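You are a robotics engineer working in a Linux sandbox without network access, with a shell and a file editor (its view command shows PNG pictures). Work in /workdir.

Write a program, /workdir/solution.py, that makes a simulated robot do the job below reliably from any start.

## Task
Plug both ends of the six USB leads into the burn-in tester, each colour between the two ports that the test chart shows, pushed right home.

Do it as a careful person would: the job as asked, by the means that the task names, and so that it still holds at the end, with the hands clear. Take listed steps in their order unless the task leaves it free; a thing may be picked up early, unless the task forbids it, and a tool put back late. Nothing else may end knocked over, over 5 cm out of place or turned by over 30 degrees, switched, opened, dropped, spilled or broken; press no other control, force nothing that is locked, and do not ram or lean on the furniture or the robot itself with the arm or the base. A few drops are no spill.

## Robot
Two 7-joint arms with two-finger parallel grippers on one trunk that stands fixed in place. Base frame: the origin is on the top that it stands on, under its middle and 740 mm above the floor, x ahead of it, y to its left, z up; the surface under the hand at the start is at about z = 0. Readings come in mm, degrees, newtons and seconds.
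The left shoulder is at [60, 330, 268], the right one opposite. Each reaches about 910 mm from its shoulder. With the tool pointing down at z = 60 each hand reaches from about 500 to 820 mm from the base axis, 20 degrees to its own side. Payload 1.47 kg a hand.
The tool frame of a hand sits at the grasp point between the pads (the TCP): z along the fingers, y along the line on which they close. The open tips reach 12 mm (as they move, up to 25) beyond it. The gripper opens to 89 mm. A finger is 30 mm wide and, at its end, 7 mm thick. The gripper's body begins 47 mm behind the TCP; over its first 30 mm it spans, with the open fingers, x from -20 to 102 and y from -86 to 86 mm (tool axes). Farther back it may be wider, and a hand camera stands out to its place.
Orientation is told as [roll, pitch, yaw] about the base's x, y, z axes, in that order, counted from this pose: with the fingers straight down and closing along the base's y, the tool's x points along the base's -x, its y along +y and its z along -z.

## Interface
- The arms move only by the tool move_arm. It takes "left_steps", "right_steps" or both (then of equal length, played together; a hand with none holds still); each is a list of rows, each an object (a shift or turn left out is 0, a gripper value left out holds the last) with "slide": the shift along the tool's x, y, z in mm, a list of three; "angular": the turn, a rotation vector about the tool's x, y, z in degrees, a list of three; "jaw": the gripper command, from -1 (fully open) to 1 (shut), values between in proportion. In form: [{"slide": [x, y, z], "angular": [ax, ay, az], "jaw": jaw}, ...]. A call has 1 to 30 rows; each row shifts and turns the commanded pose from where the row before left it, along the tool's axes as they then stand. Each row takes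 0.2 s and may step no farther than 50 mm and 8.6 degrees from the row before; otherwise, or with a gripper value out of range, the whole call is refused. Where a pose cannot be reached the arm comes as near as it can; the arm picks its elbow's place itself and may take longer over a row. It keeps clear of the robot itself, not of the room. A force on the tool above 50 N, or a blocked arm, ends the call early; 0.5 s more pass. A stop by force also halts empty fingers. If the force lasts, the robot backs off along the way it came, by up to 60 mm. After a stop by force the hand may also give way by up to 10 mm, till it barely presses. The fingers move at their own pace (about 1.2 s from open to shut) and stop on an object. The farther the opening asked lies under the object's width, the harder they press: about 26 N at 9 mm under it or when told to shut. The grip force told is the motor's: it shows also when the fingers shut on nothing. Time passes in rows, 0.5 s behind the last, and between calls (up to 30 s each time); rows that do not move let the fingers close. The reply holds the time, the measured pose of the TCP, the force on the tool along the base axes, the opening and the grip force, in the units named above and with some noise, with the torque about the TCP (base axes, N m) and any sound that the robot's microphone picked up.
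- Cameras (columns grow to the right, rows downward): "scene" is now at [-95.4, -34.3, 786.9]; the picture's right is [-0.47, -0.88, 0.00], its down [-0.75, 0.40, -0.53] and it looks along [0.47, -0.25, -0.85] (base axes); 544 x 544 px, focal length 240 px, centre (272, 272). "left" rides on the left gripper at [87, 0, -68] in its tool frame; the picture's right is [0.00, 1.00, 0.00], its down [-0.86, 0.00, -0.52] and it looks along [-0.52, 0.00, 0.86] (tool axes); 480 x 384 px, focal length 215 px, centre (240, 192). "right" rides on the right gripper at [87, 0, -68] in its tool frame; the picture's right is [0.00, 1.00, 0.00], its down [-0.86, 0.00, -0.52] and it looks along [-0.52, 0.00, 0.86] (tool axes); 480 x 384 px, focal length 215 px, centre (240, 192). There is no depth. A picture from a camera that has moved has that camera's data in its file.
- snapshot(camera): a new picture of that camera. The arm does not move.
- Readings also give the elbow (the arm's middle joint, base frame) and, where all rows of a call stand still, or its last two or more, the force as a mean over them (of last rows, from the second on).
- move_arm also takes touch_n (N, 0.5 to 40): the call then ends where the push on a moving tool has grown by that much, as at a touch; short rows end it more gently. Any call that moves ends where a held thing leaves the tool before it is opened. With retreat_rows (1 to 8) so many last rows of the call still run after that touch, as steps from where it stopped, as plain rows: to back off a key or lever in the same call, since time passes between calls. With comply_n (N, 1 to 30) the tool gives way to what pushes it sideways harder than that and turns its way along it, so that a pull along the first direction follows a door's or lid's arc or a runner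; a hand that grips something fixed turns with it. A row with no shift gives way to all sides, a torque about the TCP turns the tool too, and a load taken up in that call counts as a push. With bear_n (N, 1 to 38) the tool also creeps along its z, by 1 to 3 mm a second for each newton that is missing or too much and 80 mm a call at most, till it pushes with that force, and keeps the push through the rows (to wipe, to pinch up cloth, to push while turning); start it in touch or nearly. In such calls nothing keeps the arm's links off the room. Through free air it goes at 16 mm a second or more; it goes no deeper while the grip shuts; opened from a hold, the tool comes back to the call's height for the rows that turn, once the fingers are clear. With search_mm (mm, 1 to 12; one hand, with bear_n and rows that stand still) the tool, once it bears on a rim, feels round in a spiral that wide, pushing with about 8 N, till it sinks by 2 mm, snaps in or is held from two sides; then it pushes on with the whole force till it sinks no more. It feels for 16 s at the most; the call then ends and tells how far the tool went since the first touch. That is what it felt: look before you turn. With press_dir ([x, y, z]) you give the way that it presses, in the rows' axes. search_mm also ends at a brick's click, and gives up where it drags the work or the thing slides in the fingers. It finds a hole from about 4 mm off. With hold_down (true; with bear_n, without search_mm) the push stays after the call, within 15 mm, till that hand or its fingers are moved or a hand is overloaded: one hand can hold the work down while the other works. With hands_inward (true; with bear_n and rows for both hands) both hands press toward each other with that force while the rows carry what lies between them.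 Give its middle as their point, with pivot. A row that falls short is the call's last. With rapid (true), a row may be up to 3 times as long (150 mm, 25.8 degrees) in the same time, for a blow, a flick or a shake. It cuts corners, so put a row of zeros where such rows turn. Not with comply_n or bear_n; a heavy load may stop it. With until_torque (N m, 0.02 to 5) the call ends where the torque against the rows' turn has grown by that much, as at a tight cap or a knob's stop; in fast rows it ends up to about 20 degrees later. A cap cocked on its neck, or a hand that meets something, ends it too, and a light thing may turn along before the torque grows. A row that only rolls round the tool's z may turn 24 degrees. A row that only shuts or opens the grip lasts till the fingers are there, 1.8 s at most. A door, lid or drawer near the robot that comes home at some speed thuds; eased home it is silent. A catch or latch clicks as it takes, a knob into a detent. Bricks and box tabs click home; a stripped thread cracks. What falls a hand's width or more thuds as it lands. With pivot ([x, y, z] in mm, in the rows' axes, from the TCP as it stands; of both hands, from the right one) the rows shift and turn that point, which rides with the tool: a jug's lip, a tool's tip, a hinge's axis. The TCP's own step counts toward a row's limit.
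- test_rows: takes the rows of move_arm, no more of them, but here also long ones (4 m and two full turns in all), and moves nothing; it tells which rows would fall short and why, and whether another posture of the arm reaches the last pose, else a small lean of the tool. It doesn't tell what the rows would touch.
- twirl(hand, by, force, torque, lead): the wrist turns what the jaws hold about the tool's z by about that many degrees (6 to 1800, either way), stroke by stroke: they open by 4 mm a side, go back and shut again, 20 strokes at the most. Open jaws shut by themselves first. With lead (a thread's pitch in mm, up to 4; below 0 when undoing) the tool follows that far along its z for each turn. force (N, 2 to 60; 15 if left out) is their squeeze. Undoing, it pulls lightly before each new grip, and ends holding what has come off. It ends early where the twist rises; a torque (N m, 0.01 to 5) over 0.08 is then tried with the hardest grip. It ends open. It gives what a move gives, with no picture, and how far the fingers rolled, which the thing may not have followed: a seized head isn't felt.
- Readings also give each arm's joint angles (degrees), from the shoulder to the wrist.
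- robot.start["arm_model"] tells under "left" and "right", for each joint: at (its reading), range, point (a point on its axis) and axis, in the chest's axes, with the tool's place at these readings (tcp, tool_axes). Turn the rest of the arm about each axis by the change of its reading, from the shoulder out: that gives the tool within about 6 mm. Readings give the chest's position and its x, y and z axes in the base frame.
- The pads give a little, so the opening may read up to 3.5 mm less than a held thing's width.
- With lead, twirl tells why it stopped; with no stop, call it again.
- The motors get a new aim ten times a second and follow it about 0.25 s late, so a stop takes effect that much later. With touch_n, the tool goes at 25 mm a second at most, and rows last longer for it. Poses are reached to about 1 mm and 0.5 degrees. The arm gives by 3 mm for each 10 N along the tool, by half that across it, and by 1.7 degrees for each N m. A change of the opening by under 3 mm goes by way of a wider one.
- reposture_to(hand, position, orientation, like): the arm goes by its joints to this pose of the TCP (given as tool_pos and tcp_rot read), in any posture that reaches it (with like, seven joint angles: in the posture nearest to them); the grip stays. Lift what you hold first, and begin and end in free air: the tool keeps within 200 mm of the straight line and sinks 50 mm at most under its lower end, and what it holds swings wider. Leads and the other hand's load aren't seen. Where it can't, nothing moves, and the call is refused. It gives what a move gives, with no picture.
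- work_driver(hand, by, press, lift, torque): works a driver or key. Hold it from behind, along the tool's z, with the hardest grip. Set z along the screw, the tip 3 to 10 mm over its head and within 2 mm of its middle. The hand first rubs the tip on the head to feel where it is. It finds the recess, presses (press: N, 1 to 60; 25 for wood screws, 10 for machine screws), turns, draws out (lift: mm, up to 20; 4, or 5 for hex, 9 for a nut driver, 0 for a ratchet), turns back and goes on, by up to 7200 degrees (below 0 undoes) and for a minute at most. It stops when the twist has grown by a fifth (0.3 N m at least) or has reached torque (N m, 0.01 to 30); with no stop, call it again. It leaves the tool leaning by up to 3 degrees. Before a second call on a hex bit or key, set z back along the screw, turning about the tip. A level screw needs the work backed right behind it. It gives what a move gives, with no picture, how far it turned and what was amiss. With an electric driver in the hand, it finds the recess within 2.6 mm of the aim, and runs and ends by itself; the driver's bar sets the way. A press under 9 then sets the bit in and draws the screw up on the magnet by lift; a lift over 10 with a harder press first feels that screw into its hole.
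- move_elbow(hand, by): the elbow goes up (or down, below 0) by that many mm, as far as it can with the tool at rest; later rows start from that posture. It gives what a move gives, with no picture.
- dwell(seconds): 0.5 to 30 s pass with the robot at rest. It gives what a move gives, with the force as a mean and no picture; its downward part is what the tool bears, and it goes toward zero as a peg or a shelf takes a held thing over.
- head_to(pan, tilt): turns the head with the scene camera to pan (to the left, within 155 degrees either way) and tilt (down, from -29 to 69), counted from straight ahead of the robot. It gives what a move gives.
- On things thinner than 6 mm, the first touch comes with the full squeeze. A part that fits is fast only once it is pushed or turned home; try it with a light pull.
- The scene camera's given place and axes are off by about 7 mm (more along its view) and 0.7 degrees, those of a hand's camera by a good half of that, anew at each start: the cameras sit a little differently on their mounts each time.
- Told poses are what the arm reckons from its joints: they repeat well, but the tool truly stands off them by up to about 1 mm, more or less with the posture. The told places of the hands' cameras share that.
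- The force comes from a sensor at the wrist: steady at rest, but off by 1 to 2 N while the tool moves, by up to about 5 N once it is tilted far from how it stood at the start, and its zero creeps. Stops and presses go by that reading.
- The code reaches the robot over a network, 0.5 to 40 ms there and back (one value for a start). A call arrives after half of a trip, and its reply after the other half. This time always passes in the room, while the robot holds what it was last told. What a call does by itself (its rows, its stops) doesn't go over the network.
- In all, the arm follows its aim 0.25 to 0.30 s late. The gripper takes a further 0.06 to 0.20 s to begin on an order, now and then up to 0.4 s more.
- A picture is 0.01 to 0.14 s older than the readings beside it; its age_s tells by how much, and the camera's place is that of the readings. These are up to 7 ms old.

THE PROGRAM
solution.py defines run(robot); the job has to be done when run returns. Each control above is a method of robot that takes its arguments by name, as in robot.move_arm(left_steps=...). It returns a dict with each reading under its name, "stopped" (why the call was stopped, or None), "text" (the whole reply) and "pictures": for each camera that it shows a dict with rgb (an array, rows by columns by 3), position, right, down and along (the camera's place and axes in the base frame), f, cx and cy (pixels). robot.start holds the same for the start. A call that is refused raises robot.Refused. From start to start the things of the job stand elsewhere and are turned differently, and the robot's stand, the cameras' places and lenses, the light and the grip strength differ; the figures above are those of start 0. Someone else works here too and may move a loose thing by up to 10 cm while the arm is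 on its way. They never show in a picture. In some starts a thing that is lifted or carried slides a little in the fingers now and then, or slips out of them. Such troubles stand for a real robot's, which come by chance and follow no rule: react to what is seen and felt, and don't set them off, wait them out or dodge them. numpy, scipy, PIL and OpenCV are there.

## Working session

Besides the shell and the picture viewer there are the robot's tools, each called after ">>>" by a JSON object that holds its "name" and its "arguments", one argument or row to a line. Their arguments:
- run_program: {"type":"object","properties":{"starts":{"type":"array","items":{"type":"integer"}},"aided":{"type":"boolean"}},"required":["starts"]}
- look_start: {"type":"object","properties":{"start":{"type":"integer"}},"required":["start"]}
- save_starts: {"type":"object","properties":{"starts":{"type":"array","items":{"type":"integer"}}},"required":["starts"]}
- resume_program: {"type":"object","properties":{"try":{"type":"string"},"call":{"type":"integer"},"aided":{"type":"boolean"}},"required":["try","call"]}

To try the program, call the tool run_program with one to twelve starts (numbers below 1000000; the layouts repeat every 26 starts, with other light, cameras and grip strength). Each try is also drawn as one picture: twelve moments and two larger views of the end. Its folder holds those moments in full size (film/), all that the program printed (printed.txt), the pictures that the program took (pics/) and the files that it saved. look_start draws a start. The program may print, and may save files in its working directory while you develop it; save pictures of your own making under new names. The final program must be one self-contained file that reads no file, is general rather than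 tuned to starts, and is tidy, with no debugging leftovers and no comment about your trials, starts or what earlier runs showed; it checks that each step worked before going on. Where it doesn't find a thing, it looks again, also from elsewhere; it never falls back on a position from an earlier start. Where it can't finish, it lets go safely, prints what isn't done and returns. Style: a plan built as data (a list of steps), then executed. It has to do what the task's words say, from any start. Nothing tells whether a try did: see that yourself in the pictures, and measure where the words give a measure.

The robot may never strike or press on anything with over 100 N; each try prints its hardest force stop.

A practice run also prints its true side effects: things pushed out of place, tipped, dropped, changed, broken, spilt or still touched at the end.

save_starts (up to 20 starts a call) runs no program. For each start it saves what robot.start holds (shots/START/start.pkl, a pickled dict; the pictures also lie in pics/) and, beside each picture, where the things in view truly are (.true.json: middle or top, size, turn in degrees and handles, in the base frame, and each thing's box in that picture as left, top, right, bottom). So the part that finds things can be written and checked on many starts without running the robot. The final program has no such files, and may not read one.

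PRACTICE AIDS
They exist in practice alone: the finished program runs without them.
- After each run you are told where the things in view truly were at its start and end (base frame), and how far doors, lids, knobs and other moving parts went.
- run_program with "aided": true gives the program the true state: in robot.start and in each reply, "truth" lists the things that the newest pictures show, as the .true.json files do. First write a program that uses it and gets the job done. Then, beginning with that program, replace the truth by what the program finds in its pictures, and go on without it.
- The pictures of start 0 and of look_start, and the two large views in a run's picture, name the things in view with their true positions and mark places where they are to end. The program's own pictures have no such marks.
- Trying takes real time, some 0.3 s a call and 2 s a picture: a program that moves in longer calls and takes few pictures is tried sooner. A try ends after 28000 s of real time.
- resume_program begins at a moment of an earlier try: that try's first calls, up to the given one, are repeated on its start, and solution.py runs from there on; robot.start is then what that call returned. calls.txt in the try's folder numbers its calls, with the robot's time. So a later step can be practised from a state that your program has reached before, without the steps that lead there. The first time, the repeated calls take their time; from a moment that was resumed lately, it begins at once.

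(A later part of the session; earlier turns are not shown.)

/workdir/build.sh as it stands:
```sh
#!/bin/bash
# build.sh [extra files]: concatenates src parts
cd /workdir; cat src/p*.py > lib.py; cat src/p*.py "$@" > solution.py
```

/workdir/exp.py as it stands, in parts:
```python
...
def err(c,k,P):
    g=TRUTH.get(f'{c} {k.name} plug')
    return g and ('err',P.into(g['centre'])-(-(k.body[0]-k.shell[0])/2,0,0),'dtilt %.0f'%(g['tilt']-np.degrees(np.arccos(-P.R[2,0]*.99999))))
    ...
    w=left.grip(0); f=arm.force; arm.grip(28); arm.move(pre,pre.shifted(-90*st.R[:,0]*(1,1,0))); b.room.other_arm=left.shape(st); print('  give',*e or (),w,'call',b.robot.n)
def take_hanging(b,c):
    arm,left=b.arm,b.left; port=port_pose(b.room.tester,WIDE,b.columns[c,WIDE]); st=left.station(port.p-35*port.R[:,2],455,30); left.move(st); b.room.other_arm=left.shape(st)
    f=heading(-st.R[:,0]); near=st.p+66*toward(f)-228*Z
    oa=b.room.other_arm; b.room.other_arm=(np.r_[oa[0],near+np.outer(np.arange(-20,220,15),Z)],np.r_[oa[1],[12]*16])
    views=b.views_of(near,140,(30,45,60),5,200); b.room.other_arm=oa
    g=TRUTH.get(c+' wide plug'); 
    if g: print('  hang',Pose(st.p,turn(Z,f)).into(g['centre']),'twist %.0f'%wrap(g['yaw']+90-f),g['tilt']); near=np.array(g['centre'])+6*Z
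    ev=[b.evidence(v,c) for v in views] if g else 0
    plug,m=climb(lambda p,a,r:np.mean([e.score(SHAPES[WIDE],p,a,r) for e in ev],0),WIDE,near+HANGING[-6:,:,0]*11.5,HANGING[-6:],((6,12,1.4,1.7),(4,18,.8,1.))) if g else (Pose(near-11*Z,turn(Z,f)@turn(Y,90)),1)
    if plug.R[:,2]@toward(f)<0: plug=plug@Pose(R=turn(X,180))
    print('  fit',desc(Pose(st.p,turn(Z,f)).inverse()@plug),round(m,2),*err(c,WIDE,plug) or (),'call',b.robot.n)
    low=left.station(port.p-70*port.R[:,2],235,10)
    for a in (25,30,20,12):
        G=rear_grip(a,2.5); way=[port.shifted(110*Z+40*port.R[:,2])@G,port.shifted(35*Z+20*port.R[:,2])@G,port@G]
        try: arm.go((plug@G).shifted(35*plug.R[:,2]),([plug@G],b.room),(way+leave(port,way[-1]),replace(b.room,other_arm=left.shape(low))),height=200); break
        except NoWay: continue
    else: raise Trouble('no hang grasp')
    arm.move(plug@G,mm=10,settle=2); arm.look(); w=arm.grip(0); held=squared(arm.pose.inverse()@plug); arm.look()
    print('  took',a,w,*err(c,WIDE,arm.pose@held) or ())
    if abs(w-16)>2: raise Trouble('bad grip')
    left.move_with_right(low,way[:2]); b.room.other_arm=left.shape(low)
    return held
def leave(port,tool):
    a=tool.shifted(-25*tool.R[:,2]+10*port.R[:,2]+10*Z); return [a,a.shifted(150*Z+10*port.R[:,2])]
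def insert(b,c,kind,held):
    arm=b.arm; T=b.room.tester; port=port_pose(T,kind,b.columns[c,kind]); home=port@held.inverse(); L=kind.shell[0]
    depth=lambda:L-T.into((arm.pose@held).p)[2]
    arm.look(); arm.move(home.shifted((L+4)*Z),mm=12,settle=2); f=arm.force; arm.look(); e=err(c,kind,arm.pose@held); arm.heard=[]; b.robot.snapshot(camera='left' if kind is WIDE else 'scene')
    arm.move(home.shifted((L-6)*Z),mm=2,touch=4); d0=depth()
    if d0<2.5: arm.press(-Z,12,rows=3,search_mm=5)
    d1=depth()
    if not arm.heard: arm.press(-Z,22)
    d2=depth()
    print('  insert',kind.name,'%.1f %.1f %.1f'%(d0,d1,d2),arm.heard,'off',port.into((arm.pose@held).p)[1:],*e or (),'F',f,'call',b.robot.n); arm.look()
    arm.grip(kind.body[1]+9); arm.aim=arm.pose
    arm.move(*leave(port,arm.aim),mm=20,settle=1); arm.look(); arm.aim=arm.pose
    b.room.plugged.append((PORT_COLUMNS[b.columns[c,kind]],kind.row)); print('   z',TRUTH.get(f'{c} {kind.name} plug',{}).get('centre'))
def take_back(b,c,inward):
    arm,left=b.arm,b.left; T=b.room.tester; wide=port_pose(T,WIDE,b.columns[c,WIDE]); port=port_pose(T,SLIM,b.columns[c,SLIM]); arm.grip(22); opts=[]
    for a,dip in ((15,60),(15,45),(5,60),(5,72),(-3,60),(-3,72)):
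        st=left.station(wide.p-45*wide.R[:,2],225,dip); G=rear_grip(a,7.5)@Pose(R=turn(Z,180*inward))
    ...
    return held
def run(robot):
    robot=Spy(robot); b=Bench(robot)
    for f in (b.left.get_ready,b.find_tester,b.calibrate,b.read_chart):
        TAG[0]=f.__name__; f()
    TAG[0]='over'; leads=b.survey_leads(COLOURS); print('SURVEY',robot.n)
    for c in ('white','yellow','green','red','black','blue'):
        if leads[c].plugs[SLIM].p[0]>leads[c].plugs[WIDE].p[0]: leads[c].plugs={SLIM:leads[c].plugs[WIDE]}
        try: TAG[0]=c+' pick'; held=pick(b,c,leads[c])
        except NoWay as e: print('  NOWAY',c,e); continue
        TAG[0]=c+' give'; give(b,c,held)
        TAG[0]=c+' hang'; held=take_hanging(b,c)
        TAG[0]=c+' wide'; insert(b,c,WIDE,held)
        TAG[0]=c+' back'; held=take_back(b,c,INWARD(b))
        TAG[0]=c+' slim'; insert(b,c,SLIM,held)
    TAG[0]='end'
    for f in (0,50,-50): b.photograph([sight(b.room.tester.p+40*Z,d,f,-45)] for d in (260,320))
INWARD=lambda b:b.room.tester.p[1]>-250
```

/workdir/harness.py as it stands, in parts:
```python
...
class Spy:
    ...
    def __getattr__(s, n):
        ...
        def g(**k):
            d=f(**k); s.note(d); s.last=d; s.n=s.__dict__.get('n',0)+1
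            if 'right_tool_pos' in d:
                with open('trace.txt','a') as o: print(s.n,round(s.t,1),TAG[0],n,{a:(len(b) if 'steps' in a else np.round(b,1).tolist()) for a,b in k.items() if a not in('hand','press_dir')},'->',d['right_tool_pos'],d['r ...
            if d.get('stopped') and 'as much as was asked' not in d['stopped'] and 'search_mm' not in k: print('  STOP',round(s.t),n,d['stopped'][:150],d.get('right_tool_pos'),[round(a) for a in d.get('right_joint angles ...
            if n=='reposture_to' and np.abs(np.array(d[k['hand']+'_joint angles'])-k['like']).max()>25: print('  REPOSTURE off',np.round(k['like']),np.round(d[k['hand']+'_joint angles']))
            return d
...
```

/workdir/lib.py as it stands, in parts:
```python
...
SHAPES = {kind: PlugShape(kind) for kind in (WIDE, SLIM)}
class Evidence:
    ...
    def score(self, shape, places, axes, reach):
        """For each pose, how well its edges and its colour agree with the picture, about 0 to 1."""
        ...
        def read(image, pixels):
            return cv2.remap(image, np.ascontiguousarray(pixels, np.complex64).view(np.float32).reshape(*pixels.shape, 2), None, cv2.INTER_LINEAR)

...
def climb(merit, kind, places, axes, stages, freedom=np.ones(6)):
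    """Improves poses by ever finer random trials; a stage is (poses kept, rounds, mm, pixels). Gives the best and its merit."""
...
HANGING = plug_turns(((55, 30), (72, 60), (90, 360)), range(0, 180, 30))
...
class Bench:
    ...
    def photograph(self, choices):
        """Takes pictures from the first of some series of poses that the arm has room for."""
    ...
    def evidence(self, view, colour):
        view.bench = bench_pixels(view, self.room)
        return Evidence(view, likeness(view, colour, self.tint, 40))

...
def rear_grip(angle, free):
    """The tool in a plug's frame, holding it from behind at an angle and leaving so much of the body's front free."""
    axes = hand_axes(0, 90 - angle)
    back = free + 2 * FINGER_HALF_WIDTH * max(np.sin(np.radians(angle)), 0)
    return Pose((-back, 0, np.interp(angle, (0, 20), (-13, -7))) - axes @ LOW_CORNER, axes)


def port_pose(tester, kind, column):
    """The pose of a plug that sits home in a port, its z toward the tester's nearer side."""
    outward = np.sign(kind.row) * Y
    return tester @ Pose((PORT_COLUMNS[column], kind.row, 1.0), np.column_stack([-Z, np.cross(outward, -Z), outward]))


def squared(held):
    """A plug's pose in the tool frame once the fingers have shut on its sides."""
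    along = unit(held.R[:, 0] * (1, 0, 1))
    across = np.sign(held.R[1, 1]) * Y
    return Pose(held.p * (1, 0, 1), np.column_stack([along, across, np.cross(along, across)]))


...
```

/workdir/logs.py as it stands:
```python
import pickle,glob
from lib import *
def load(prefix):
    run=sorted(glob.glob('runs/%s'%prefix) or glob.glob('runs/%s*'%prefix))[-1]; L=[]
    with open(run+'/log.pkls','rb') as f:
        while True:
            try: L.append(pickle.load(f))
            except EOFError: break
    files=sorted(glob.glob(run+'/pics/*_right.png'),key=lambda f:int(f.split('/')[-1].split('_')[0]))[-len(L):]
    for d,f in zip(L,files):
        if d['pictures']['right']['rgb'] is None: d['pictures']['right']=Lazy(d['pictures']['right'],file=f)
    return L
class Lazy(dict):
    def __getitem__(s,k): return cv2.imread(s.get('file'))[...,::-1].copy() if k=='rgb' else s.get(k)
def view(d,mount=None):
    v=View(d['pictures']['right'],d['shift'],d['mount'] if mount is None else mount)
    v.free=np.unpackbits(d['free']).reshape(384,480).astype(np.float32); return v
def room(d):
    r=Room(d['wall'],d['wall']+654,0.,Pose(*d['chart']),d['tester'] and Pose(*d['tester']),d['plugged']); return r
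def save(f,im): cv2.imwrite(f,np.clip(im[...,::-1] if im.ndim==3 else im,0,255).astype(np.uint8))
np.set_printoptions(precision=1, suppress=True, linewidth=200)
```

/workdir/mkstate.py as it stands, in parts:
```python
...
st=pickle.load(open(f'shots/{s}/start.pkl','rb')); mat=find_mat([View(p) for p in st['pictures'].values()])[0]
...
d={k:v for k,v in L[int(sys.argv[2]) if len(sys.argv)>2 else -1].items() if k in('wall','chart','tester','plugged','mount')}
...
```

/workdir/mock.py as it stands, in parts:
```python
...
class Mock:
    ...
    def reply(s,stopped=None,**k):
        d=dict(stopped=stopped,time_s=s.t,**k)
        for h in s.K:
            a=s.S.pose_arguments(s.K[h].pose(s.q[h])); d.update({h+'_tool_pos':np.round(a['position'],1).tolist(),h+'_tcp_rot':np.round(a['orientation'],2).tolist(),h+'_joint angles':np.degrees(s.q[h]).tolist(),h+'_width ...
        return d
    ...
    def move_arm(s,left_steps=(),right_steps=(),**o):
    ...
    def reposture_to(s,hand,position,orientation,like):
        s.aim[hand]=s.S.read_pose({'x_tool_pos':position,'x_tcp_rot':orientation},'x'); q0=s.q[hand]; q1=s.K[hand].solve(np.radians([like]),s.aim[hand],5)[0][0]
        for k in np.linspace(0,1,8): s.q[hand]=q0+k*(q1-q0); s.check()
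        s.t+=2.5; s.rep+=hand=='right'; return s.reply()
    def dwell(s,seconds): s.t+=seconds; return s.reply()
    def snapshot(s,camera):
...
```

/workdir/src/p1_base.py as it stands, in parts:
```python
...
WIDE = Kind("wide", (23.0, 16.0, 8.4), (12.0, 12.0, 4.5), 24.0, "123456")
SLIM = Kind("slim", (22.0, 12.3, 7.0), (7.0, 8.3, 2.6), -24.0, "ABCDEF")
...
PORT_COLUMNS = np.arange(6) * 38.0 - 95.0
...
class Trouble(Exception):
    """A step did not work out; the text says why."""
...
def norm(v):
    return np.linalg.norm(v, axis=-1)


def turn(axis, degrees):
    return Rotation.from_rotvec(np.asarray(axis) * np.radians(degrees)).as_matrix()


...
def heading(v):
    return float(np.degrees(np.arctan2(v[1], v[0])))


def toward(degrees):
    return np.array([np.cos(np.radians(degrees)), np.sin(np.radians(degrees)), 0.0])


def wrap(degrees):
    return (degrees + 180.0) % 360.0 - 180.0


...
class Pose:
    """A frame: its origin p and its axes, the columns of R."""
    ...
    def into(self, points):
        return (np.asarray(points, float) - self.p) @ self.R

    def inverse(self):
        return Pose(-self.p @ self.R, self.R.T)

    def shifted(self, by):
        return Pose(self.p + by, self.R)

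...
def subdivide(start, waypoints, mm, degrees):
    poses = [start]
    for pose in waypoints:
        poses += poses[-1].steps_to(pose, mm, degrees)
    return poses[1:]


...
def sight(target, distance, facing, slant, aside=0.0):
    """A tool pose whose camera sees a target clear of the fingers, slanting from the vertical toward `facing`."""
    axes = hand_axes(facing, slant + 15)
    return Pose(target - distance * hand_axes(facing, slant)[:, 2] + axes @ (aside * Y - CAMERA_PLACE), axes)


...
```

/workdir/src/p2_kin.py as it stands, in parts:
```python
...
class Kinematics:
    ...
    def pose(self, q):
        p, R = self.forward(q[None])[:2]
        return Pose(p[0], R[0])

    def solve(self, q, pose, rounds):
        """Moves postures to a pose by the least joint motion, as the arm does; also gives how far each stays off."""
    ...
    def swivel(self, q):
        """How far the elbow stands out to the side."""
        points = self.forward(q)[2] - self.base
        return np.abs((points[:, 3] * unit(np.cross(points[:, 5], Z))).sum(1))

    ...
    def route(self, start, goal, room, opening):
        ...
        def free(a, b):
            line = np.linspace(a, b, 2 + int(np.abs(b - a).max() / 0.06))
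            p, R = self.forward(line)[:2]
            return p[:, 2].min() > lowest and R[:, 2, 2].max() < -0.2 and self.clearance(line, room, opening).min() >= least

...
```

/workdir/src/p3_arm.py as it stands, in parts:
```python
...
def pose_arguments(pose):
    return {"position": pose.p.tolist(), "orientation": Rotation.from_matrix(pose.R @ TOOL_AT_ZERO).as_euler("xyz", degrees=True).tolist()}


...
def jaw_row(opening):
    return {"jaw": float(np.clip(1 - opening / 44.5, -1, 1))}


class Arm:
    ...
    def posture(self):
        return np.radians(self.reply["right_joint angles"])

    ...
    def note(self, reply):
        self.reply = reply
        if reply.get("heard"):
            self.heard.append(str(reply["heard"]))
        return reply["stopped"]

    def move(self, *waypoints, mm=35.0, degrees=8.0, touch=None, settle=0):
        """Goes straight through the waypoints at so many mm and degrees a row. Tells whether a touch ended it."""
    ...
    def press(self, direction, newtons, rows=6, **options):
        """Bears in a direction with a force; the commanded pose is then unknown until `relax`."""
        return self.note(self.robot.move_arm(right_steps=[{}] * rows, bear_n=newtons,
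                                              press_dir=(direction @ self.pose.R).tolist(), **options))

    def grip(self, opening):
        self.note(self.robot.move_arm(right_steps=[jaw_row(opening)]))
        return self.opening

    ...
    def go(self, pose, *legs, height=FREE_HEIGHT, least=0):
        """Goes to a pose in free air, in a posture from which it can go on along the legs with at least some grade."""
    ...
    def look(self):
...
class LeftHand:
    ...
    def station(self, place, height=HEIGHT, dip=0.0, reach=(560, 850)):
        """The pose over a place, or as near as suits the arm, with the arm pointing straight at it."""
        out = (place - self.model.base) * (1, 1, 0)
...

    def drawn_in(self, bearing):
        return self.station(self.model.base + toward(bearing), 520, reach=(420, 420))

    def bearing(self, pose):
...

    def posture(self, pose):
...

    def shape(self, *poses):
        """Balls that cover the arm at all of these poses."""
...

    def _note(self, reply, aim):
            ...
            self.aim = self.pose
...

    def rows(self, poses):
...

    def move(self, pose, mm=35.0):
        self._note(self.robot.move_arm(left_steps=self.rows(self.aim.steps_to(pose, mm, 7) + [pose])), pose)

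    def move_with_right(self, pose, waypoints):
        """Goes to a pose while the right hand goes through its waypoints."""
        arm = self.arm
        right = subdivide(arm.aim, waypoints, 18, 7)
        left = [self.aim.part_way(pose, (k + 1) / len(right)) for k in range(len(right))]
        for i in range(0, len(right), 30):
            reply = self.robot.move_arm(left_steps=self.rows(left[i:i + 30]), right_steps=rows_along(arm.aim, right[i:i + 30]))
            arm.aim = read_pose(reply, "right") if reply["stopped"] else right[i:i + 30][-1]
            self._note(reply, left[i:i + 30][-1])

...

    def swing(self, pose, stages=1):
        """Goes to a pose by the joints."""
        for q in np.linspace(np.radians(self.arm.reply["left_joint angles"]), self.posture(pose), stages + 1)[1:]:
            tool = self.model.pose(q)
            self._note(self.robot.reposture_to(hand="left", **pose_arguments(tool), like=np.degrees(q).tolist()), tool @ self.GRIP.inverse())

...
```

View /workdir/tmp/a.png

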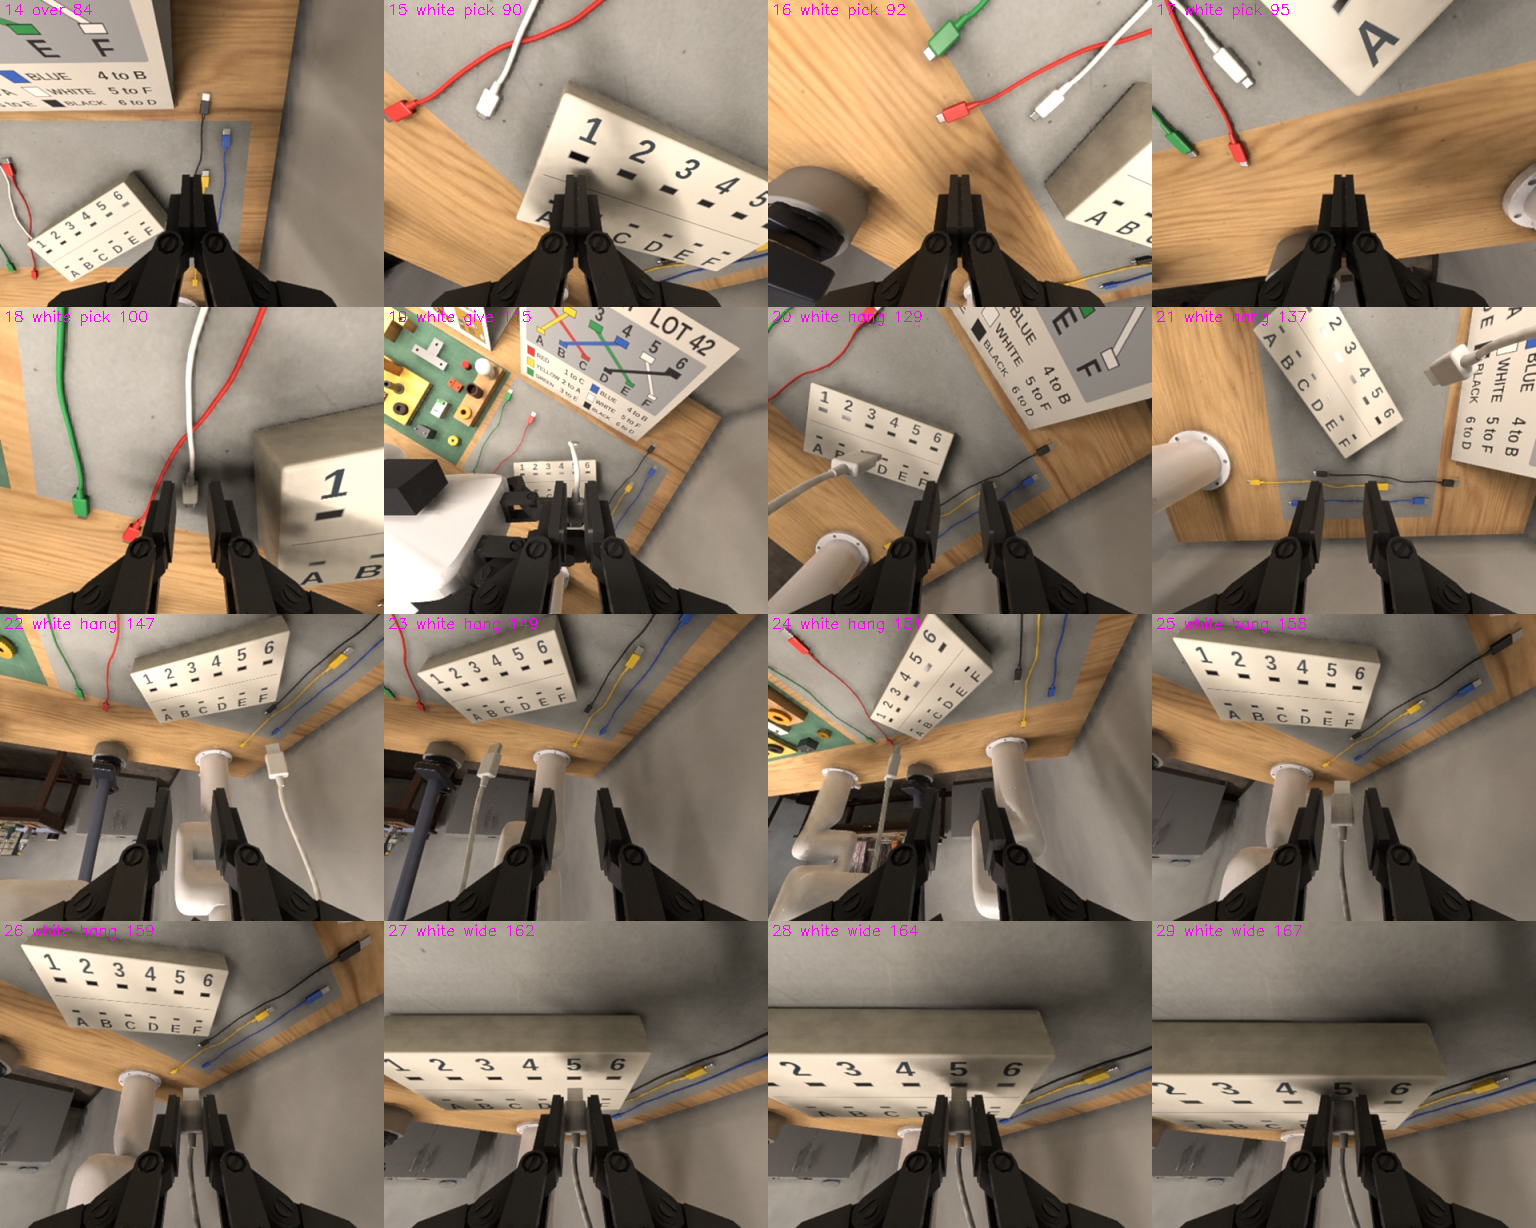

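```bash
cd /workdir; export OMP_NUM_THREADS=1 OPENBLAS_NUM_THREADS=1
python - <<'E'
import re
s=open('src/p3_arm.py').read()
s=s.replace('''    def grip(self, opening):
        self.note(self.robot.move_arm(right_steps=[jaw_row(opening)]))''','''    def relax(self, unloaded):
        """Gives way till the force is about what it was in free air."""
        for _ in range(5):
            push = self.force - unloaded
            if norm(push) < 3.5:
                break
            self.note(self.robot.move_arm(right_steps=[{"slide": (push * (0.12, 0.12, 0.27) @ self.pose.R).tolist()}, {}]))
        self.aim = self.pose

    def grip(self, opening):
        self.note(self.robot.move_arm(right_steps=[jaw_row(opening)]))''')
a=s.index('    def move(self, pose, mm=35.0):'); b=s.index('    def move_with_right')
s=s[:a]+'''    def move(self, *waypoints, mm=35.0):
        poses = subdivide(self.aim, waypoints, mm, 7) + [waypoints[-1]]
        for i in range(0, len(poses), 30):
            self._note(self.robot.move_arm(left_steps=self.rows(poses[i:i + 30])), poses[i:i + 30][-1])

'''+s[b:]
a=s.index('    def swing(self, pose, stages=1):')
s=s[:a]+'''    def swing(self, pose):
        """The poses that lead to another one when all joints turn evenly."""
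        line = np.linspace(np.radians(self.arm.reply["left_joint angles"]), self.posture(pose), 5)[1:-1]
        return [self.model.pose(q) @ self.GRIP.inverse() for q in line] + [pose]

    def lift_elbow(self):
        if self.model.swivel(np.radians([self.arm.reply["left_joint angles"]]))[0] > 20:
            self._note(self.robot.move_elbow(hand="left", by=100), self.aim)

    def get_ready(self):
        self.grip(24)
        self.move(Pose((420, 120, 440), self.aim.R), mm=44)
        self.move(*self.swing(self.drawn_in(self.PARKED)), mm=44)
        self.lift_elbow()

    def way_in(self, pose):
        """The poses by which it comes to a station, and leaves it."""
        return [self.drawn_in(self.bearing(pose) + 25), self.drawn_in(self.bearing(pose)), pose @ Pose(-30 * Y), pose]

    def come(self, pose):
        _, drawn_in, before, _ = self.way_in(pose)
        self.move(*self.swing(drawn_in), before, mm=44)
        self.move(pose, mm=15)

    def park(self):
        _, drawn_in, before, _ = self.way_in(self.aim)
        self.move(before, before, drawn_in, mm=44)
        self.move(*self.swing(self.drawn_in(self.PARKED)), mm=44)
        self.lift_elbow()
        self.arm.room.other_arm = None


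'''
open('src/p3_arm.py','w').write(s)
s=open('src/p2_kin.py').read()
s=s.replace("return p[:, 2].min() > lowest and R","return lowest < p[:, 2].min() and p[:, 2].max() < 545 and R")
open('src/p2_kin.py','w').write(s)
s=open('mock.py').read()
s=s.replace("    def dwell(","""    def move_elbow(s,hand,by):
        K=s.K[hand]; print('  elbow',np.degrees(s.q[hand]).round(),K.swivel(s.q[hand][None]).round()); q=s.q[hand].copy(); q[0]=-np.radians(s.S.heading(s.aim[hand].p-K.base)); q[2]=q[4]=0; s.q[hand]=K.solve(q[None],s.aim[hand],9)[0][0]; return s.reply()
    def dwell(""")
open('mock.py','w').write(s)
s=open('harness.py').read()
s=s.replace("d['left_wrist_force'],d['left_width'])","d['left_wrist_force'],d['left_width'],[round(a) for a in d['left_joint angles']])")
open('harness.py','w').write(s)
E
cat t_h.py; cat why.py; python trc.py 019_start10 | tail -22
```

```text
from logs import *
import sys
from multiprocessing import Pool
TS={0:(344,-332,-91),1:(352,-297,-58),2:(414,-199,-105),3:(402,-368,-91),4:(246,-449,-90),5:(396,-334,-74),8:(266,-314,-87),9:(285,-163,-93),10:(342,-187,-57),11:(401,-240,-113),20:(352,-428,-95)}
OPT=[(z,dip,off,a) for z in (130,225) for dip in (0,30,55) for off in (0,-25,-45) for a in (22,30)]
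HANG={0:(72,248),30:(59,222),55:(54,205)}
def job(s):
    st=pickle.load(open('shots/%d/start.pkl'%s,'rb')); mat=find_mat([View(p) for p in st['pictures'].values()])[0]
    T=Pose((*TS[s][:2],50),turn(Z,TS[s][2])); R=Room(mat[1]-347,mat[1]+307,0.,chart_pose(mat+185*X),T,[])
    KR,KL=Kinematics(st,'right'),Kinematics(st,'left'); q0=np.radians([0,0,0,120,0,50,0]); out=[]
    for c in (0,2,5):
        port=port_pose(T,WIDE,c); row=[]
        for z,dip,off,a in OPT:
            w=(port.p+45*port.R[:,2])*(1,1,0)+z*Z; az=heading(w-50*X-KL.base); f=az+90+off
            P=Pose(w-HANG[dip][0]*toward(f)+HANG[dip][1]*Z,turn(Z,f-180)@turn(Y,dip)); r=norm((P.p-KL.base)[:2]); d=(np.clip(r,560,830)-r)*toward(az); P=P.shifted(d); w=w+d
            q=KL.solve(np.radians([[-az,0,0,135,0,-50,-90]]),Pose(P.p,turn(Z,az-90))@LeftHand.GRIP,15)[0]
            for p in Pose(P.p,turn(Z,az-90)).steps_to(P,30,8): q,m=KL.solve(q,p@LeftHand.GRIP,3)
            cc,r=KL.balls(q,7.); R.other_arm=(cc[0],r); g=Pose(w-6*Z,turn(Z,f+12)@turn(Y,90))@rear_grip(a,2.5)
            Q=KR.postures(g,q0,150); cl=np.minimum(KR.clearance(Q,R,28.),KR.slack(Q)-4) if len(Q) else np.array([-99])
            row.append((cl.max(),KR.swivel(Q)[cl>12].min(initial=400) if len(Q) else 400,m[0]+100*(KL.slack(q)[0]<3)))
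        out.append(row)
    return out
A=np.concatenate(Pool(2).map(job,TS))
for i,o in enumerate(OPT): print(o,'clear',np.percentile(A[:,i,0],[0,10,50]).round(),'swivel',np.percentile(A[:,i,1],[50,90,100]).round(),'Lmiss',(A[:,i,2]>1).sum())
import numpy as np
def terms(S,K,q,room,opening):
    import inspect,textwrap
    if not hasattr(S,'_cl'):
        src=textwrap.dedent(inspect.getsource(S.Kinematics.clearance)).replace('return np.minimum.reduce([d.min(1) for d in found])','return found').replace('def clearance','def _cl'); exec(src,S.__dict__)
    F=S._cl(K,q,room,opening); names=['room','floor','column','self','pole','polefoot','other']
    M=np.array([d.min(1) for d in F]); return M.min(0),['%s%d'%(names[k],F[k][i].argmin()) for i,k in enumerate(M.argmin(0))]
def why(S,arm,pose,legs):
    K=arm.model; q=K.postures(pose,arm.posture,400); start=pose
    if not len(q): return 'no posture at %s'%pose.p
    g=np.full(len(q),99.); w=['']*len(q)
    for li,(ps,room) in enumerate([([pose],S.replace(arm.room,shy=True)),*legs]):
        for start in S.subdivide(start,ps,30,8):
            q1,miss=K.solve(q,start,2); c,nm=terms(S,K,q1,room,arm.opening); sl=np.degrees(np.minimum(q1-K.limits[0],K.limits[1]-q1))
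            for v,n in ((30-15*miss,['miss']*len(q)),(38-np.degrees(np.abs(q1-q).max(1)),['jump']*len(q)),(sl.min(1)-4,['J%d'%(j+1) for j in sl.argmin(1)]),(c,nm)):
                for i in np.flatnonzero((v<g)&(g>-3)): g[i]=v[i]; w[i]='%s leg%d %s q%s'%(n[i],li,start.p.round(),np.degrees(q1[i]).round())
            q=q1
    i=np.argmax(g); return '%.0f %s'%(g[i],w[i])
def hook(S):
    if hasattr(S,'_go'): return
    S._go=S.Arm.go
    def go(arm,pose,*legs,**k):
        try: return S._go(arm,pose,*legs,**k)
        except S.NoWay as e:
            if ' ' in S.TAG[0]: print('   WHY',S.TAG[0],e,why(S,arm,pose,legs))
            raise
    S.Arm.go=go
95 135 white hang reposture_to {[447,-497,311],[13,-11,-94],like: [-27,-23,6,131,-5,56,-105]} -> [447,-497,311] [13,-11,-94] q [-27,-24,6,132,-6,56,-106] F [-0,-0,0] w 27
96 136 white hang reposture_to {[368,-296,261],[0,15,-91],like: [-1,-33,-2,142,14,71,-96]} -> [368,-296,262] [0,14,-91] q [0,-34,-3,143,14,72,-96] F [-0,0,-0] w 27
97 137 white hang mv {n: 3} -> [354,-298,262] [0,14,-91] q [-1,-37,-4,145,13,73,-96] F [-0.47,-0.04,-0.56] w 27
99 140 white hang mv {n: 2} -> [368,-296,262] [0,14,-91] q [0,-33,-4,142,14,72,-96] F [-0,0,-0] w 27
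100 141 white hang reposture_to {[368,-379,292],[-1,3,-85],like: [-11,-31,-0,134,3,78,-107]} -> [369,-379,292] [-1,4,-85] q [-10,-31,-1,134,3,78,-107] F [-0,0,0] w 27
101 144 white hang reposture_to {[517,-256,411],[-2,12,-140],like: [3,-8,1,98,9,81,-36]} -> [518,-256,411] [-2,12,-140] q [2,-9,2,99,10,81,-37] F [-0,0,-0] w 27
102 146 white hang reposture_to {[424,-126,303],[0,-30,-161],like: [14,14,14,86,1,109,11]} -> [423,-126,303] [0,-30,-162] q [15,14,14,86,2,109,11] F [-0,-1,-0] w 27
103 147 white hang mv {n: 3} -> [423,-126,303] [0,-30,-161] q [15,14,14,86,2,109,11] F [0.28,-1.19,-0.47] w 27
105 149 white hang mv {n: 6} -> [473,-276,303] [0,-30,-161] q [4,14,7,86,-6,110,-7] F [0.39,-1.69,-0.51] w 27
107 151 white hang mv {n: 7} -> [436,-284,303] [0,-30,163] q [0,5,1,98,9,106,18] F [0.01,-0.89,-1.17] w 27
109 152 white hang mv {n: 2} -> [436,-284,303] [0,-30,163] q [0,5,1,98,9,106,18] F [0.01,-0.83,-1.05] w 27
110 154 white hang reposture_to {[444,-236,267],[3,-29,-169],like: [-9,10,26,97,-5,102,7]} -> [444,-237,268] [3,-29,-169] q [-10,11,27,97,-5,103,7] F [0,-1,-0] w 27
111 155 white hang reposture_to {[455,-176,258],[3,-26,-140],like: [-19,17,52,96,-18,99,-3]} -> [456,-177,258] [3,-26,-140] q [-20,17,54,96,-19,100,-4] F [0,-1,0] w 27
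112 156 white hang mv {n: 5} -> [456,-177,258] [3,-26,-140] q [-20,17,53,96,-19,100,-3] F [0.17,-1,0.06] w 27
113 158 white hang mv {n: 6} -> [429,-200,258] [3,-26,-140] q [-26,7,54,105,-14,96,-9] F [0.17,-0.97,0.07] w 27
115 159 white hang mv {n: 1} -> [429,-200,258] [3,-26,-140] q [-26,7,54,105,-14,96,-9] F [0.22,-0.99,0.07] w 16
117 162 white hang mv {left_steps: 9,n: 9} -> [424,-202,116] [0,-25,-147] q [-25,19,51,119,-18,75,3] F [-0,-1,-0] w 16 L [318,-250,233] [2,-0,0] 7
119 164 white wide mv {n: 5} -> [407,-213,97] [0,-25,-146] q [-27,17,50,124,-17,72,2] F [0.31,-0.82,-0.17] w 16
122 166 white wide mv {n: 5,touch_n: 4} -> [407,-212,89] [-0,-25,-146] q [-26,18,50,125,-18,70,3] F [0,-0,-0] w 16  stopped in row 5 (right hand): the force on the tool changed by as much as was asked; the commanded pose now lies 
123 167 white wide mv {n: 6,bear_n: 22} -> [408,-211,82] [0,-26,-146] q [-25,20,49,124,-20,71,4] F [-3.14,-0.57,14.54] w 16 snap
125 169 white wide mv {n: 1} -> [408,-211,82] [0,-26,-146] q [-25,20,49,124,-20,71,4] F [0.34,-0.98,0] w 24
126 171 white wide mv {n: 11} -> [430,-198,256] [-0,-25,-146] q [-25,8,51,104,-9,96,-6] F [0,-0,-0] w 24
```

```bash
cd /workdir; export OMP_NUM_THREADS=1 OPENBLAS_NUM_THREADS=1
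python - <<'E'
s=open('exp.py').read()
a=s.index('def take_hanging'); b=s.index('def run(')
s=s[:a]+'''def take_hanging(b,c):
    arm,left=b.arm,b.left; port=port_pose(b.room.tester,WIDE,b.columns[c,WIDE]); st=left.station(port.p-10*port.R[:,2],435,55); left.move(st); b.room.other_arm=left.shape(st)
    f=heading(-st.R[:,0]); plug=Pose(st.p+54*toward(f)-211*Z,turn(Z,f+12)@turn(Y,90))
    low=left.station(port.p-50*port.R[:,2],245,55); oa=b.room.other_arm
    cable=replace(b.room,other_arm=(np.r_[oa[0],plug.p+np.outer(np.arange(-10,150,10),Z)],np.r_[oa[1],[8]*16]))
    for a in (22,30,15):
        G=rear_grip(a,2.5); way=[port.shifted(110*Z+40*port.R[:,2])@G,port.shifted(35*Z+20*port.R[:,2])@G,port@G]
        looks=[plug@Pose((0,y,35))@G for y in (65,-65,0)]; b.room.other_arm=cable.other_arm
        try: arm.go(looks[0],(looks+[plug@G],replace(b.room,other_arm=oa)),(way+leave(port,way[-1]),replace(b.room,other_arm=left.shape(low))),height=200); break
        except NoWay: continue
    else: raise Trouble('no hang grasp')
    views=[]
    for p in looks[:2]: arm.move(p,settle=2); views.append(arm.look())
    g=TRUTH.get(c+' wide plug'); m=0
    if g:
        print('  hang',Pose(st.p,turn(Z,f)).into(g['centre']),'twist %.0f'%wrap(g['yaw']+90-f),g['tilt']); near=np.array(g['centre'])+6*Z
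        ev=[b.evidence(v,c) for v in views]
        plug,m=climb(lambda p,a,r:np.mean([e.score(SHAPES[WIDE],p,a,r) for e in ev],0),WIDE,near+HANGING[-6:,:,0]*11.5,HANGING[-6:],((6,12,1.4,1.7),(4,18,.8,1.)))
    if plug.R[:,2]@toward(f)<0: plug=plug@Pose(R=turn(X,180))
    print('  fit',round(m,2),*err(c,WIDE,plug) or (),'call',b.robot.n)
    arm.move(plug@Pose((0,0,35))@G); arm.move(plug@G,mm=10,settle=2); arm.look(); w=arm.grip(0); held=squared(arm.pose.inverse()@plug); arm.look()
    print('  took',a,w,*err(c,WIDE,arm.pose@held) or ())
    if abs(w-16)>2: raise Trouble('bad grip')
    left.move_with_right(low,way[:2]); b.room.other_arm=left.shape(low)
    return held
def leave(port,tool):
    a=tool.shifted(-25*tool.R[:,2]+10*port.R[:,2]+10*Z); return [a,a.shifted(150*Z+50*port.R[:,2]*(port.R[0,2]>0))]
def insert(b,c,kind,held):
    arm=b.arm; T=b.room.tester; port=port_pose(T,kind,b.columns[c,kind]); home=port@held.inverse(); L=kind.shell[0]
    depth=lambda:L-T.into((arm.pose@held).p)[2]
    arm.move(home.shifted((L+4)*Z),mm=12,settle=3); f=arm.force; arm.look(); e=err(c,kind,arm.pose@held); arm.heard=[]
    arm.move(home.shifted((L-6)*Z),mm=2,touch=4); d0=depth()
    if d0<2.5: arm.press(-Z,12,rows=3,search_mm=5)
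    d1=depth()
    if not arm.heard: arm.press(-Z,22)
    d2=depth()
    print('  insert',kind.name,'%.1f %.1f %.1f'%(d0,d1,d2),arm.heard,'off',port.into((arm.pose@held).p)[1:],*e or (),'F',f,'call',b.robot.n); arm.relax(f)
    arm.grip(kind.body[1]+9); arm.aim=arm.pose; arm.look()
    arm.move(*leave(port,arm.aim),mm=20,settle=2); arm.look(); arm.aim=arm.pose
    b.room.plugged.append((PORT_COLUMNS[b.columns[c,kind]],kind.row)); print('   z',TRUTH.get(f'{c} {kind.name} plug',{}).get('centre'))
def take_back(b,c,inward):
    arm,left=b.arm,b.left; T=b.room.tester; port=port_pose(T,SLIM,b.columns[c,SLIM]); arm.grip(22); st=left.aim; oa=b.room.other_arm
    wide=port_pose(T,WIDE,b.columns[c,WIDE]); b.room.other_arm=(np.r_[oa[0],wide.p+np.outer(np.arange(0,230,20),Z)],np.r_[oa[1],[25]*12])
    for a,inw in ((15,inward),(5,inward),(15,1-inward),(5,1-inward)):
        G=rear_grip(a,7.5)@Pose(R=turn(Z,180*inw))
        way=[port.shifted(110*Z+15*port.R[:,2])@G,port.shifted(35*Z+10*port.R[:,2])@G,port@G]
        pre=(st@G).shifted(30*st.R[:,2]+40*Z); legs=[([st@G],replace(b.room,other_arm=left.shape(*left.way_in(st)[2:]))),(way+leave(port,way[-1]),replace(b.room,other_arm=None))]
        try: arm.go(pre,*legs,height=370,least=2); break
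        except NoWay: continue
    else: raise Trouble('no take back')
    arm.look(); e=err(c,SLIM,st)
    arm.move(st@G,mm=10,settle=2); arm.look(); w=arm.grip(0); f=arm.force; held=squared(arm.pose.inverse()@st)
    print('  back',a,inw,w,*e or (),np.degrees(arm.posture).round(),'call',b.robot.n)
    left.grip(24); left.park(); arm.move(*way[:2],mm=15,degrees=6)
    return held
'''+s[b:]
s=s.replace("INWARD=lambda b:b.room.tester.p[1]>-250","INWARD=lambda b:1")
open('exp.py','w').write(s)
s=open('src/p3_arm.py').read()
s=s.replace('''        return [self.drawn_in(self.bearing(pose) + 25), self.drawn_in(self.bearing(pose)), pose @ Pose(-30 * Y), pose]

    def come(self, pose):
        _, drawn_in, before, _ = self.way_in(pose)
        self.move(*self.swing(drawn_in), before, mm=44)
        self.move(pose, mm=15)

    def park(self):
        _, drawn_in, before, _ = self.way_in(self.aim)
        self.move(before, before, drawn_in, mm=44)''','''        return [self.drawn_in(self.bearing(pose) + 25), self.drawn_in(self.bearing(pose)), pose @ Pose(-40 * Y), pose]

    def come(self, pose):
        _, drawn_in, before, _ = self.way_in(pose)
        self.move(*self.swing(drawn_in), before, mm=44)
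        self.move(pose, mm=15)

    def park(self):
        _, drawn_in, before, _ = self.way_in(self.aim)
        self.move(before, before, drawn_in, mm=44)''')
open('src/p3_arm.py','w').write(s)
E
./build.sh harness.py exp.py; time TB=200 python t_mock.py 1 2 7 10 | grep -v "fit\|took\|   z\|insert" | cut -c1-150
```

```text
START 1 cpu 3 t 181 rep 6 gap 13
SURVEY 39
white pick 180 w 12.3 call 55
  give 7 call 64
  back 15 1 12.3 [ 55. -25. -45. 123. -20.  96.  -6.] call 90
yellow pick 180 w 12.3 call 115
  give 7 call 124
CRASH yellow back          ~~~~~~~~~^^^^^^^^^^^^^^^
  File "/workdir/solution.py", line 1405, in take_back
    else: raise Trouble('no take back')
          ^^^^^^^^^^^^^^^^^^^^^^^^^^^^^
solution.Trouble: no take back


START 2 cpu 17 t 224 rep 22 gap 13
  elbow [-15. -50.   4. 161.   7. -21. -94.] [21.]
SURVEY 48
white pick 180 w 12.3 call 61
  give 7 call 72
  back 15 1 12.3 [ 22. -11.  -3. 118.  -4.  93. -10.] call 101
  NOWAY yellow no grasp
  NOWAY green no grasp
red pick 180 w 12.3 call 151
  give 7 call 162
CRASH red hang           ~~~~~~~~~~~~^^^^^
  File "/workdir/solution.py", line 1366, in take_hanging
    else: raise Trouble('no hang grasp')
          ^^^^^^^^^^^^^^^^^^^^^^^^^^^^^^
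solution.Trouble: no hang grasp


START 7 cpu 22 t 351 rep 23 gap 13
SURVEY 47
white pick 180 w 12.3 call 60
  give 7 call 71
  back 5 1 12.3 [ -1.  -5.  17. 114.  -4. 101. -11.] call 97
  NOWAY yellow no grasp
green pick 180 w 12.3 call 132
  give 7 call 143
  back 15 1 12.3 [ 27.  -8.  -2. 114.  -2.  93.  -5.] call 172
red pick 180 w 12.3 call 197
  give 7 call 208
  back 15 1 12.3 [ 36.   2.  -4. 104.  -1.  94.  -3.] call 238
CRASH black pick ^^^^^
  File "/workdir/solution.py", line 470, in move
    raise Trouble(f"the arm fell short of its way ({stopped or 'out of reach'})")
solution.Trouble: the arm fell short of its way (out of reach)


START 10 cpu 28 t 486 rep 43 gap 13
  elbow [  -6.  -49.    4.  159.   31.  -23. -116.] [26.]
SURVEY 61
white pick 180 w 12.3 call 74
  give 7 call 83
  back 15 1 12.3 [  8. -15.   9. 122.  -1.  93. -10.] call 109
  NOWAY yellow no grasp
  NOWAY green no grasp
red pick 180 w 12.3 call 150
  give 7 call 162
  back 5 1 12.3 [ 10. -10.  18. 119.   5. 101.   2.] call 188
black pick 180 w 12.3 call 219
  give 7 call 234
  back 5 1 12.3 [  3.  -4.  11. 112.  -6. 101. -13.] call 260
blue pick 180 w 12.3 call 297
  give 7 call 306
  back 5 1 12.3 [ 16.  -7.   7. 116.  -1. 101.  -3.] call 332
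  elbow [-111.   58.  151.  147.   65.  -69. -175.] [198.]

real	0m45.923s
user	1m10.380s
sys	0m0.363s
```

```bash
cd /workdir; export OMP_NUM_THREADS=1 OPENBLAS_NUM_THREADS=1
WHY=1 TB=10 python t_mock.py 1 2 | grep "WHY.*\(back\|hang\)" | cut -c1-170; rm -f /tmp/trace.txt; python t_mock.py 10 >/dev/null; grep " L " /tmp/trace.txt | sed 's/^\([0-9]* [0-9.]* [a-z_]* [a-z_]*\).* L /\1 /' | tail -22 | cut -c1-140
```

```text
   WHY yellow back the arm cannot get there -3 self0 leg2 [ 260. -243.  171.] q[ -4. -79.  25. 176.  34.  71. -37.]
   WHY yellow back the arm cannot get there 1 J4 leg2 [ 277. -233.   84.] q[ 43. -41. -28. 176. -27.  40.   9.]
   WHY yellow back the arm cannot get there -3 J4 leg2 [ 261. -242.  146.] q[ -1. -77.  28. 180.  36.  65. 145.]
   WHY yellow back the arm cannot get there 1 J4 leg2 [ 277. -233.   84.] q[  7. -41.  24. 176.  25.  40. 155.]
   WHY red hang the arm cannot get there -2 other13 leg0 [470.   5. 256.] q[ 37.  32.   7.  67.  -8. 103. -10.]
   WHY red hang the arm cannot get there -25 other12 leg0 [472.   7. 256.] q[ 53.  45. -22.  48.   6. 117. -19.]
   WHY red hang the arm cannot get there 2 room45 leg2 [ 474. -116.   81.] q[ 23.  19.   1. 116.  11.  57.  31.]
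163 222.1 red hang [320.9, -146.4, 426.4] [0, 0, 0] 7 [27, -8, 32, 147, -2, -50, -140]   
174 233.6 red hang [281.9, -165.8, 236.4] [0, 0, 0] 7 [37, 35, 33, 145, -1, -85, -163]   
189 249.0 red back [281.9, -165.8, 236.4] [0, 0, 0] 24.0 [37, 35, 33, 145, -1, -85, -163]   
190 251.7 red back [219.2, -40.5, 520.0] [0, 0, 0] 24.0 [52, -50, 2, 159, -33, -23, -58]   
191 255.6 red back [452.3, 424.4, 520.0] [0, 0, 0] 24.0 [-23, -50, 2, 161, -18, -22, -72]   
229 318.9 black give [376.6, -210.2, 414.8] [0, 0, 0] 24.0 [7, 17, 61, 130, 11, -51, -142]   
230 320.2 black give [397.3, -244.4, 414.8] [0, 0, 0] 24.0 [15, 25, 57, 120, 13, -49, -149]   
232 320.9 black give [397.3, -244.4, 414.8] [0, 0, 0] 7 [15, 25, 57, 120, 13, -49, -149]   
235 324.6 black hang [391.7, -248.0, 426.4] [0, 0, 0] 7 [20, 20, 49, 120, 11, -46, -168]   
246 335.7 black hang [358.8, -269.1, 236.4] [0, 0, 0] 7 [32, 50, 41, 119, -2, -70, -175]   
261 351.1 black back [358.8, -269.1, 236.4] [0, 0, 0] 24.0 [32, 50, 41, 119, -2, -70, -175]   
262 354.0 black back [233.9, -33.9, 520.0] [0, 0, 0] 24.0 [39, -49, 4, 156, -50, -28, -40]   
263 357.9 black back [452.3, 424.4, 520.0] [0, 0, 0] 24.0 [-28, -50, 2, 159, -32, -23, -59]   
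301 425.4 blue give [335.3, -146.3, 414.8] [0, 0, 0] 24.0 [-18, -14, 72, 146, -7, -53, -102]   
302 426.7 blue give [355.9, -180.6, 414.7] [0, 0, 0] 24.0 [-48, -12, 103, 138, -5, -52, -105]   
304 427.4 blue give [355.9, -180.6, 414.8] [0, 0, 0] 7 [-48, -12, 103, 138, -5, -52, -105]   
307 431.1 blue hang [350.4, -184.2, 426.4] [0, 0, 0] 7 [-40, -16, 92, 137, -10, -50, -122]   
318 442.2 blue hang [317.6, -205.2, 236.4] [0, 0, 0] 7 [-70, -50, 127, 136, 4, -78, -108]   
333 457.6 blue back [317.6, -205.2, 236.4] [0, 0, 0] 24.0 [-70, -50, 127, 136, 4, -78, -108]   
334 460.3 blue back [229.1, -36.1, 520.0] [0, 0, 0] 24.0 [-57, 50, 162, 150, 66, -51, -165]   
335 466.0 blue back [452.3, 424.4, 520.0] [0, 0, 0] 24.0 [-111, 58, 151, 147, 65, -69, -175]   
336 466.0 blue back [452.3, 424.4, 520.0] [0, 0, 0] 24.0 [-32, -49, 2, 158, -40, -25, -51]   
```

```bash
cd /workdir; export OMP_NUM_THREADS=1 OPENBLAS_NUM_THREADS=1
python - <<'E'
s=open('src/p3_arm.py').read()
a=s.index('    def swing(self, pose):')
s=s[:a]+'''    def swing(self, pose):
        """Goes to a pose by the joints, which also sets the elbow upright."""
        self._note(self.robot.reposture_to(hand="left", **pose_arguments(pose @ self.GRIP), like=np.degrees(self.posture(pose)).tolist()), pose)

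    def get_ready(self):
        self.grip(24)
        self.move(Pose((420, 120, 440), self.aim.R), mm=44)
        line = np.linspace(np.radians(self.arm.reply["left_joint angles"]), self.posture(self.drawn_in(self.PARKED)), 5)
        self.move(*(self.model.pose(q) @ self.GRIP.inverse() for q in line[1:]), mm=44)
        self.swing(self.drawn_in(self.PARKED))

    def way_in(self, pose):
        """The poses by which it comes to a station, and leaves it."""
        return [self.drawn_in(self.bearing(pose) + 25), self.drawn_in(self.bearing(pose)), pose @ Pose(-40 * Y), pose]

    def come(self, pose):
        _, drawn_in, before, _ = self.way_in(pose)
        self.swing(drawn_in)
        self.move(before, mm=44)
        self.move(pose, mm=15)

    def park(self):
        _, drawn_in, before, _ = self.way_in(self.aim)
        self.move(before, before, drawn_in, mm=44)
        self.swing(self.drawn_in(self.PARKED))
        self.arm.room.other_arm = None


'''
s=s.replace("520, reach=(420, 420))","510, reach=(440, 440))")
open('src/p3_arm.py','w').write(s)
s=open('exp.py').read()
s=s.replace("for a,inw in ((15,inward),(5,inward),(15,1-inward),(5,1-inward)):\n        G=rear_grip(a,7.5)@Pose(R=turn(Z,180*inw))","for a,inw in ((15,1),(5,1),(-5,1),(-15,1),(5,0),(-5,0),(-15,0)):\n        G=Pose(R=turn(X,180*(a<0)))@rear_grip(abs(a),7.5)@Pose(R=turn(Z,180*(inw!=(a<0))))")
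s=s.replace("435,55); left.move","435,55,(630,850)); left.move")
s=s.replace("    TAG[0]='end'\n    for f in (0,50,-50): b.photograph([sight(b.room.tester.p+40*Z,d,f,-45)] for d in (260,320))\n","        TAG[0]='end'\n        b.photograph([sight(b.room.tester.p+40*Z,d,f,-45)] for d in (280,340) for f in (0,50,-50,90,-90))\n")
s=s.replace("('white','yellow','green','red','black','blue')","('green','red','white','blue','black','yellow')")
open('exp.py','w').write(s)
E
./build.sh harness.py exp.py; time TB=60 python t_mock.py 1 2 7 10 | grep -v "fit\|took\|   z\|insert\|give\|^$" | cut -c1-100
```

```text
START 1 cpu 2 t 84 rep 9 gap 99
SURVEY 40
green pick 180 w 12.3 call 59
START 2 cpu 2 t 111 rep 10 gap 13
SURVEY 48
  NOWAY green no grasp
red pick 180 w 12.3 call 70
CRASH red hang ^^^^^^^^^^^^^^^^^^^^^^^^^^^
solution.Trouble: no hang grasp
START 7 cpu 26 t 494 rep 19 gap 7
SURVEY 48
green pick 180 w 12.3 call 64
  back 15 1 12.3 [ 31.  -8.  -6. 114.  -2.  93.  -5.] call 106
red pick 180 w 12.3 call 133
  back 15 1 12.3 [ 32.   2.   1. 104.  -1.  94.  -3.] call 171
white pick 180 w 12.3 call 198
  back 5 1 12.3 [ -4.  -5.  20. 114.  -4. 101. -11.] call 236
blue pick 180 w 12.3 call 265
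  back 15 1 12.3 [-17. -14.  34. 118.   3.  93. -15.] call 301
black pick 180 w 12.3 call 328
  back 15 1 12.3 [-18. -19.  24. 124.   1.  92. -21.] call 366
  NOWAY yellow no grasp
START 10 cpu 28 t 401 rep 40 gap 13
SURVEY 61
  NOWAY green no grasp
red pick 180 w 12.3 call 81
  back 5 1 12.3 [ 20. -10.   9. 119.   4. 101.   4.] call 117
  NOWAY white no grasp
blue pick 180 w 12.3 call 163
  back 5 1 12.3 [ 18.  -7.   6. 116.  -1. 101.  -3.] call 199
black pick 180 w 12.3 call 232
  back 5 1 12.3 [  1.  -4.  13. 112.  -6. 101. -13.] call 274
  NOWAY yellow no grasp
real	0m29.983s
user	0m57.370s
sys	0m0.268s
```

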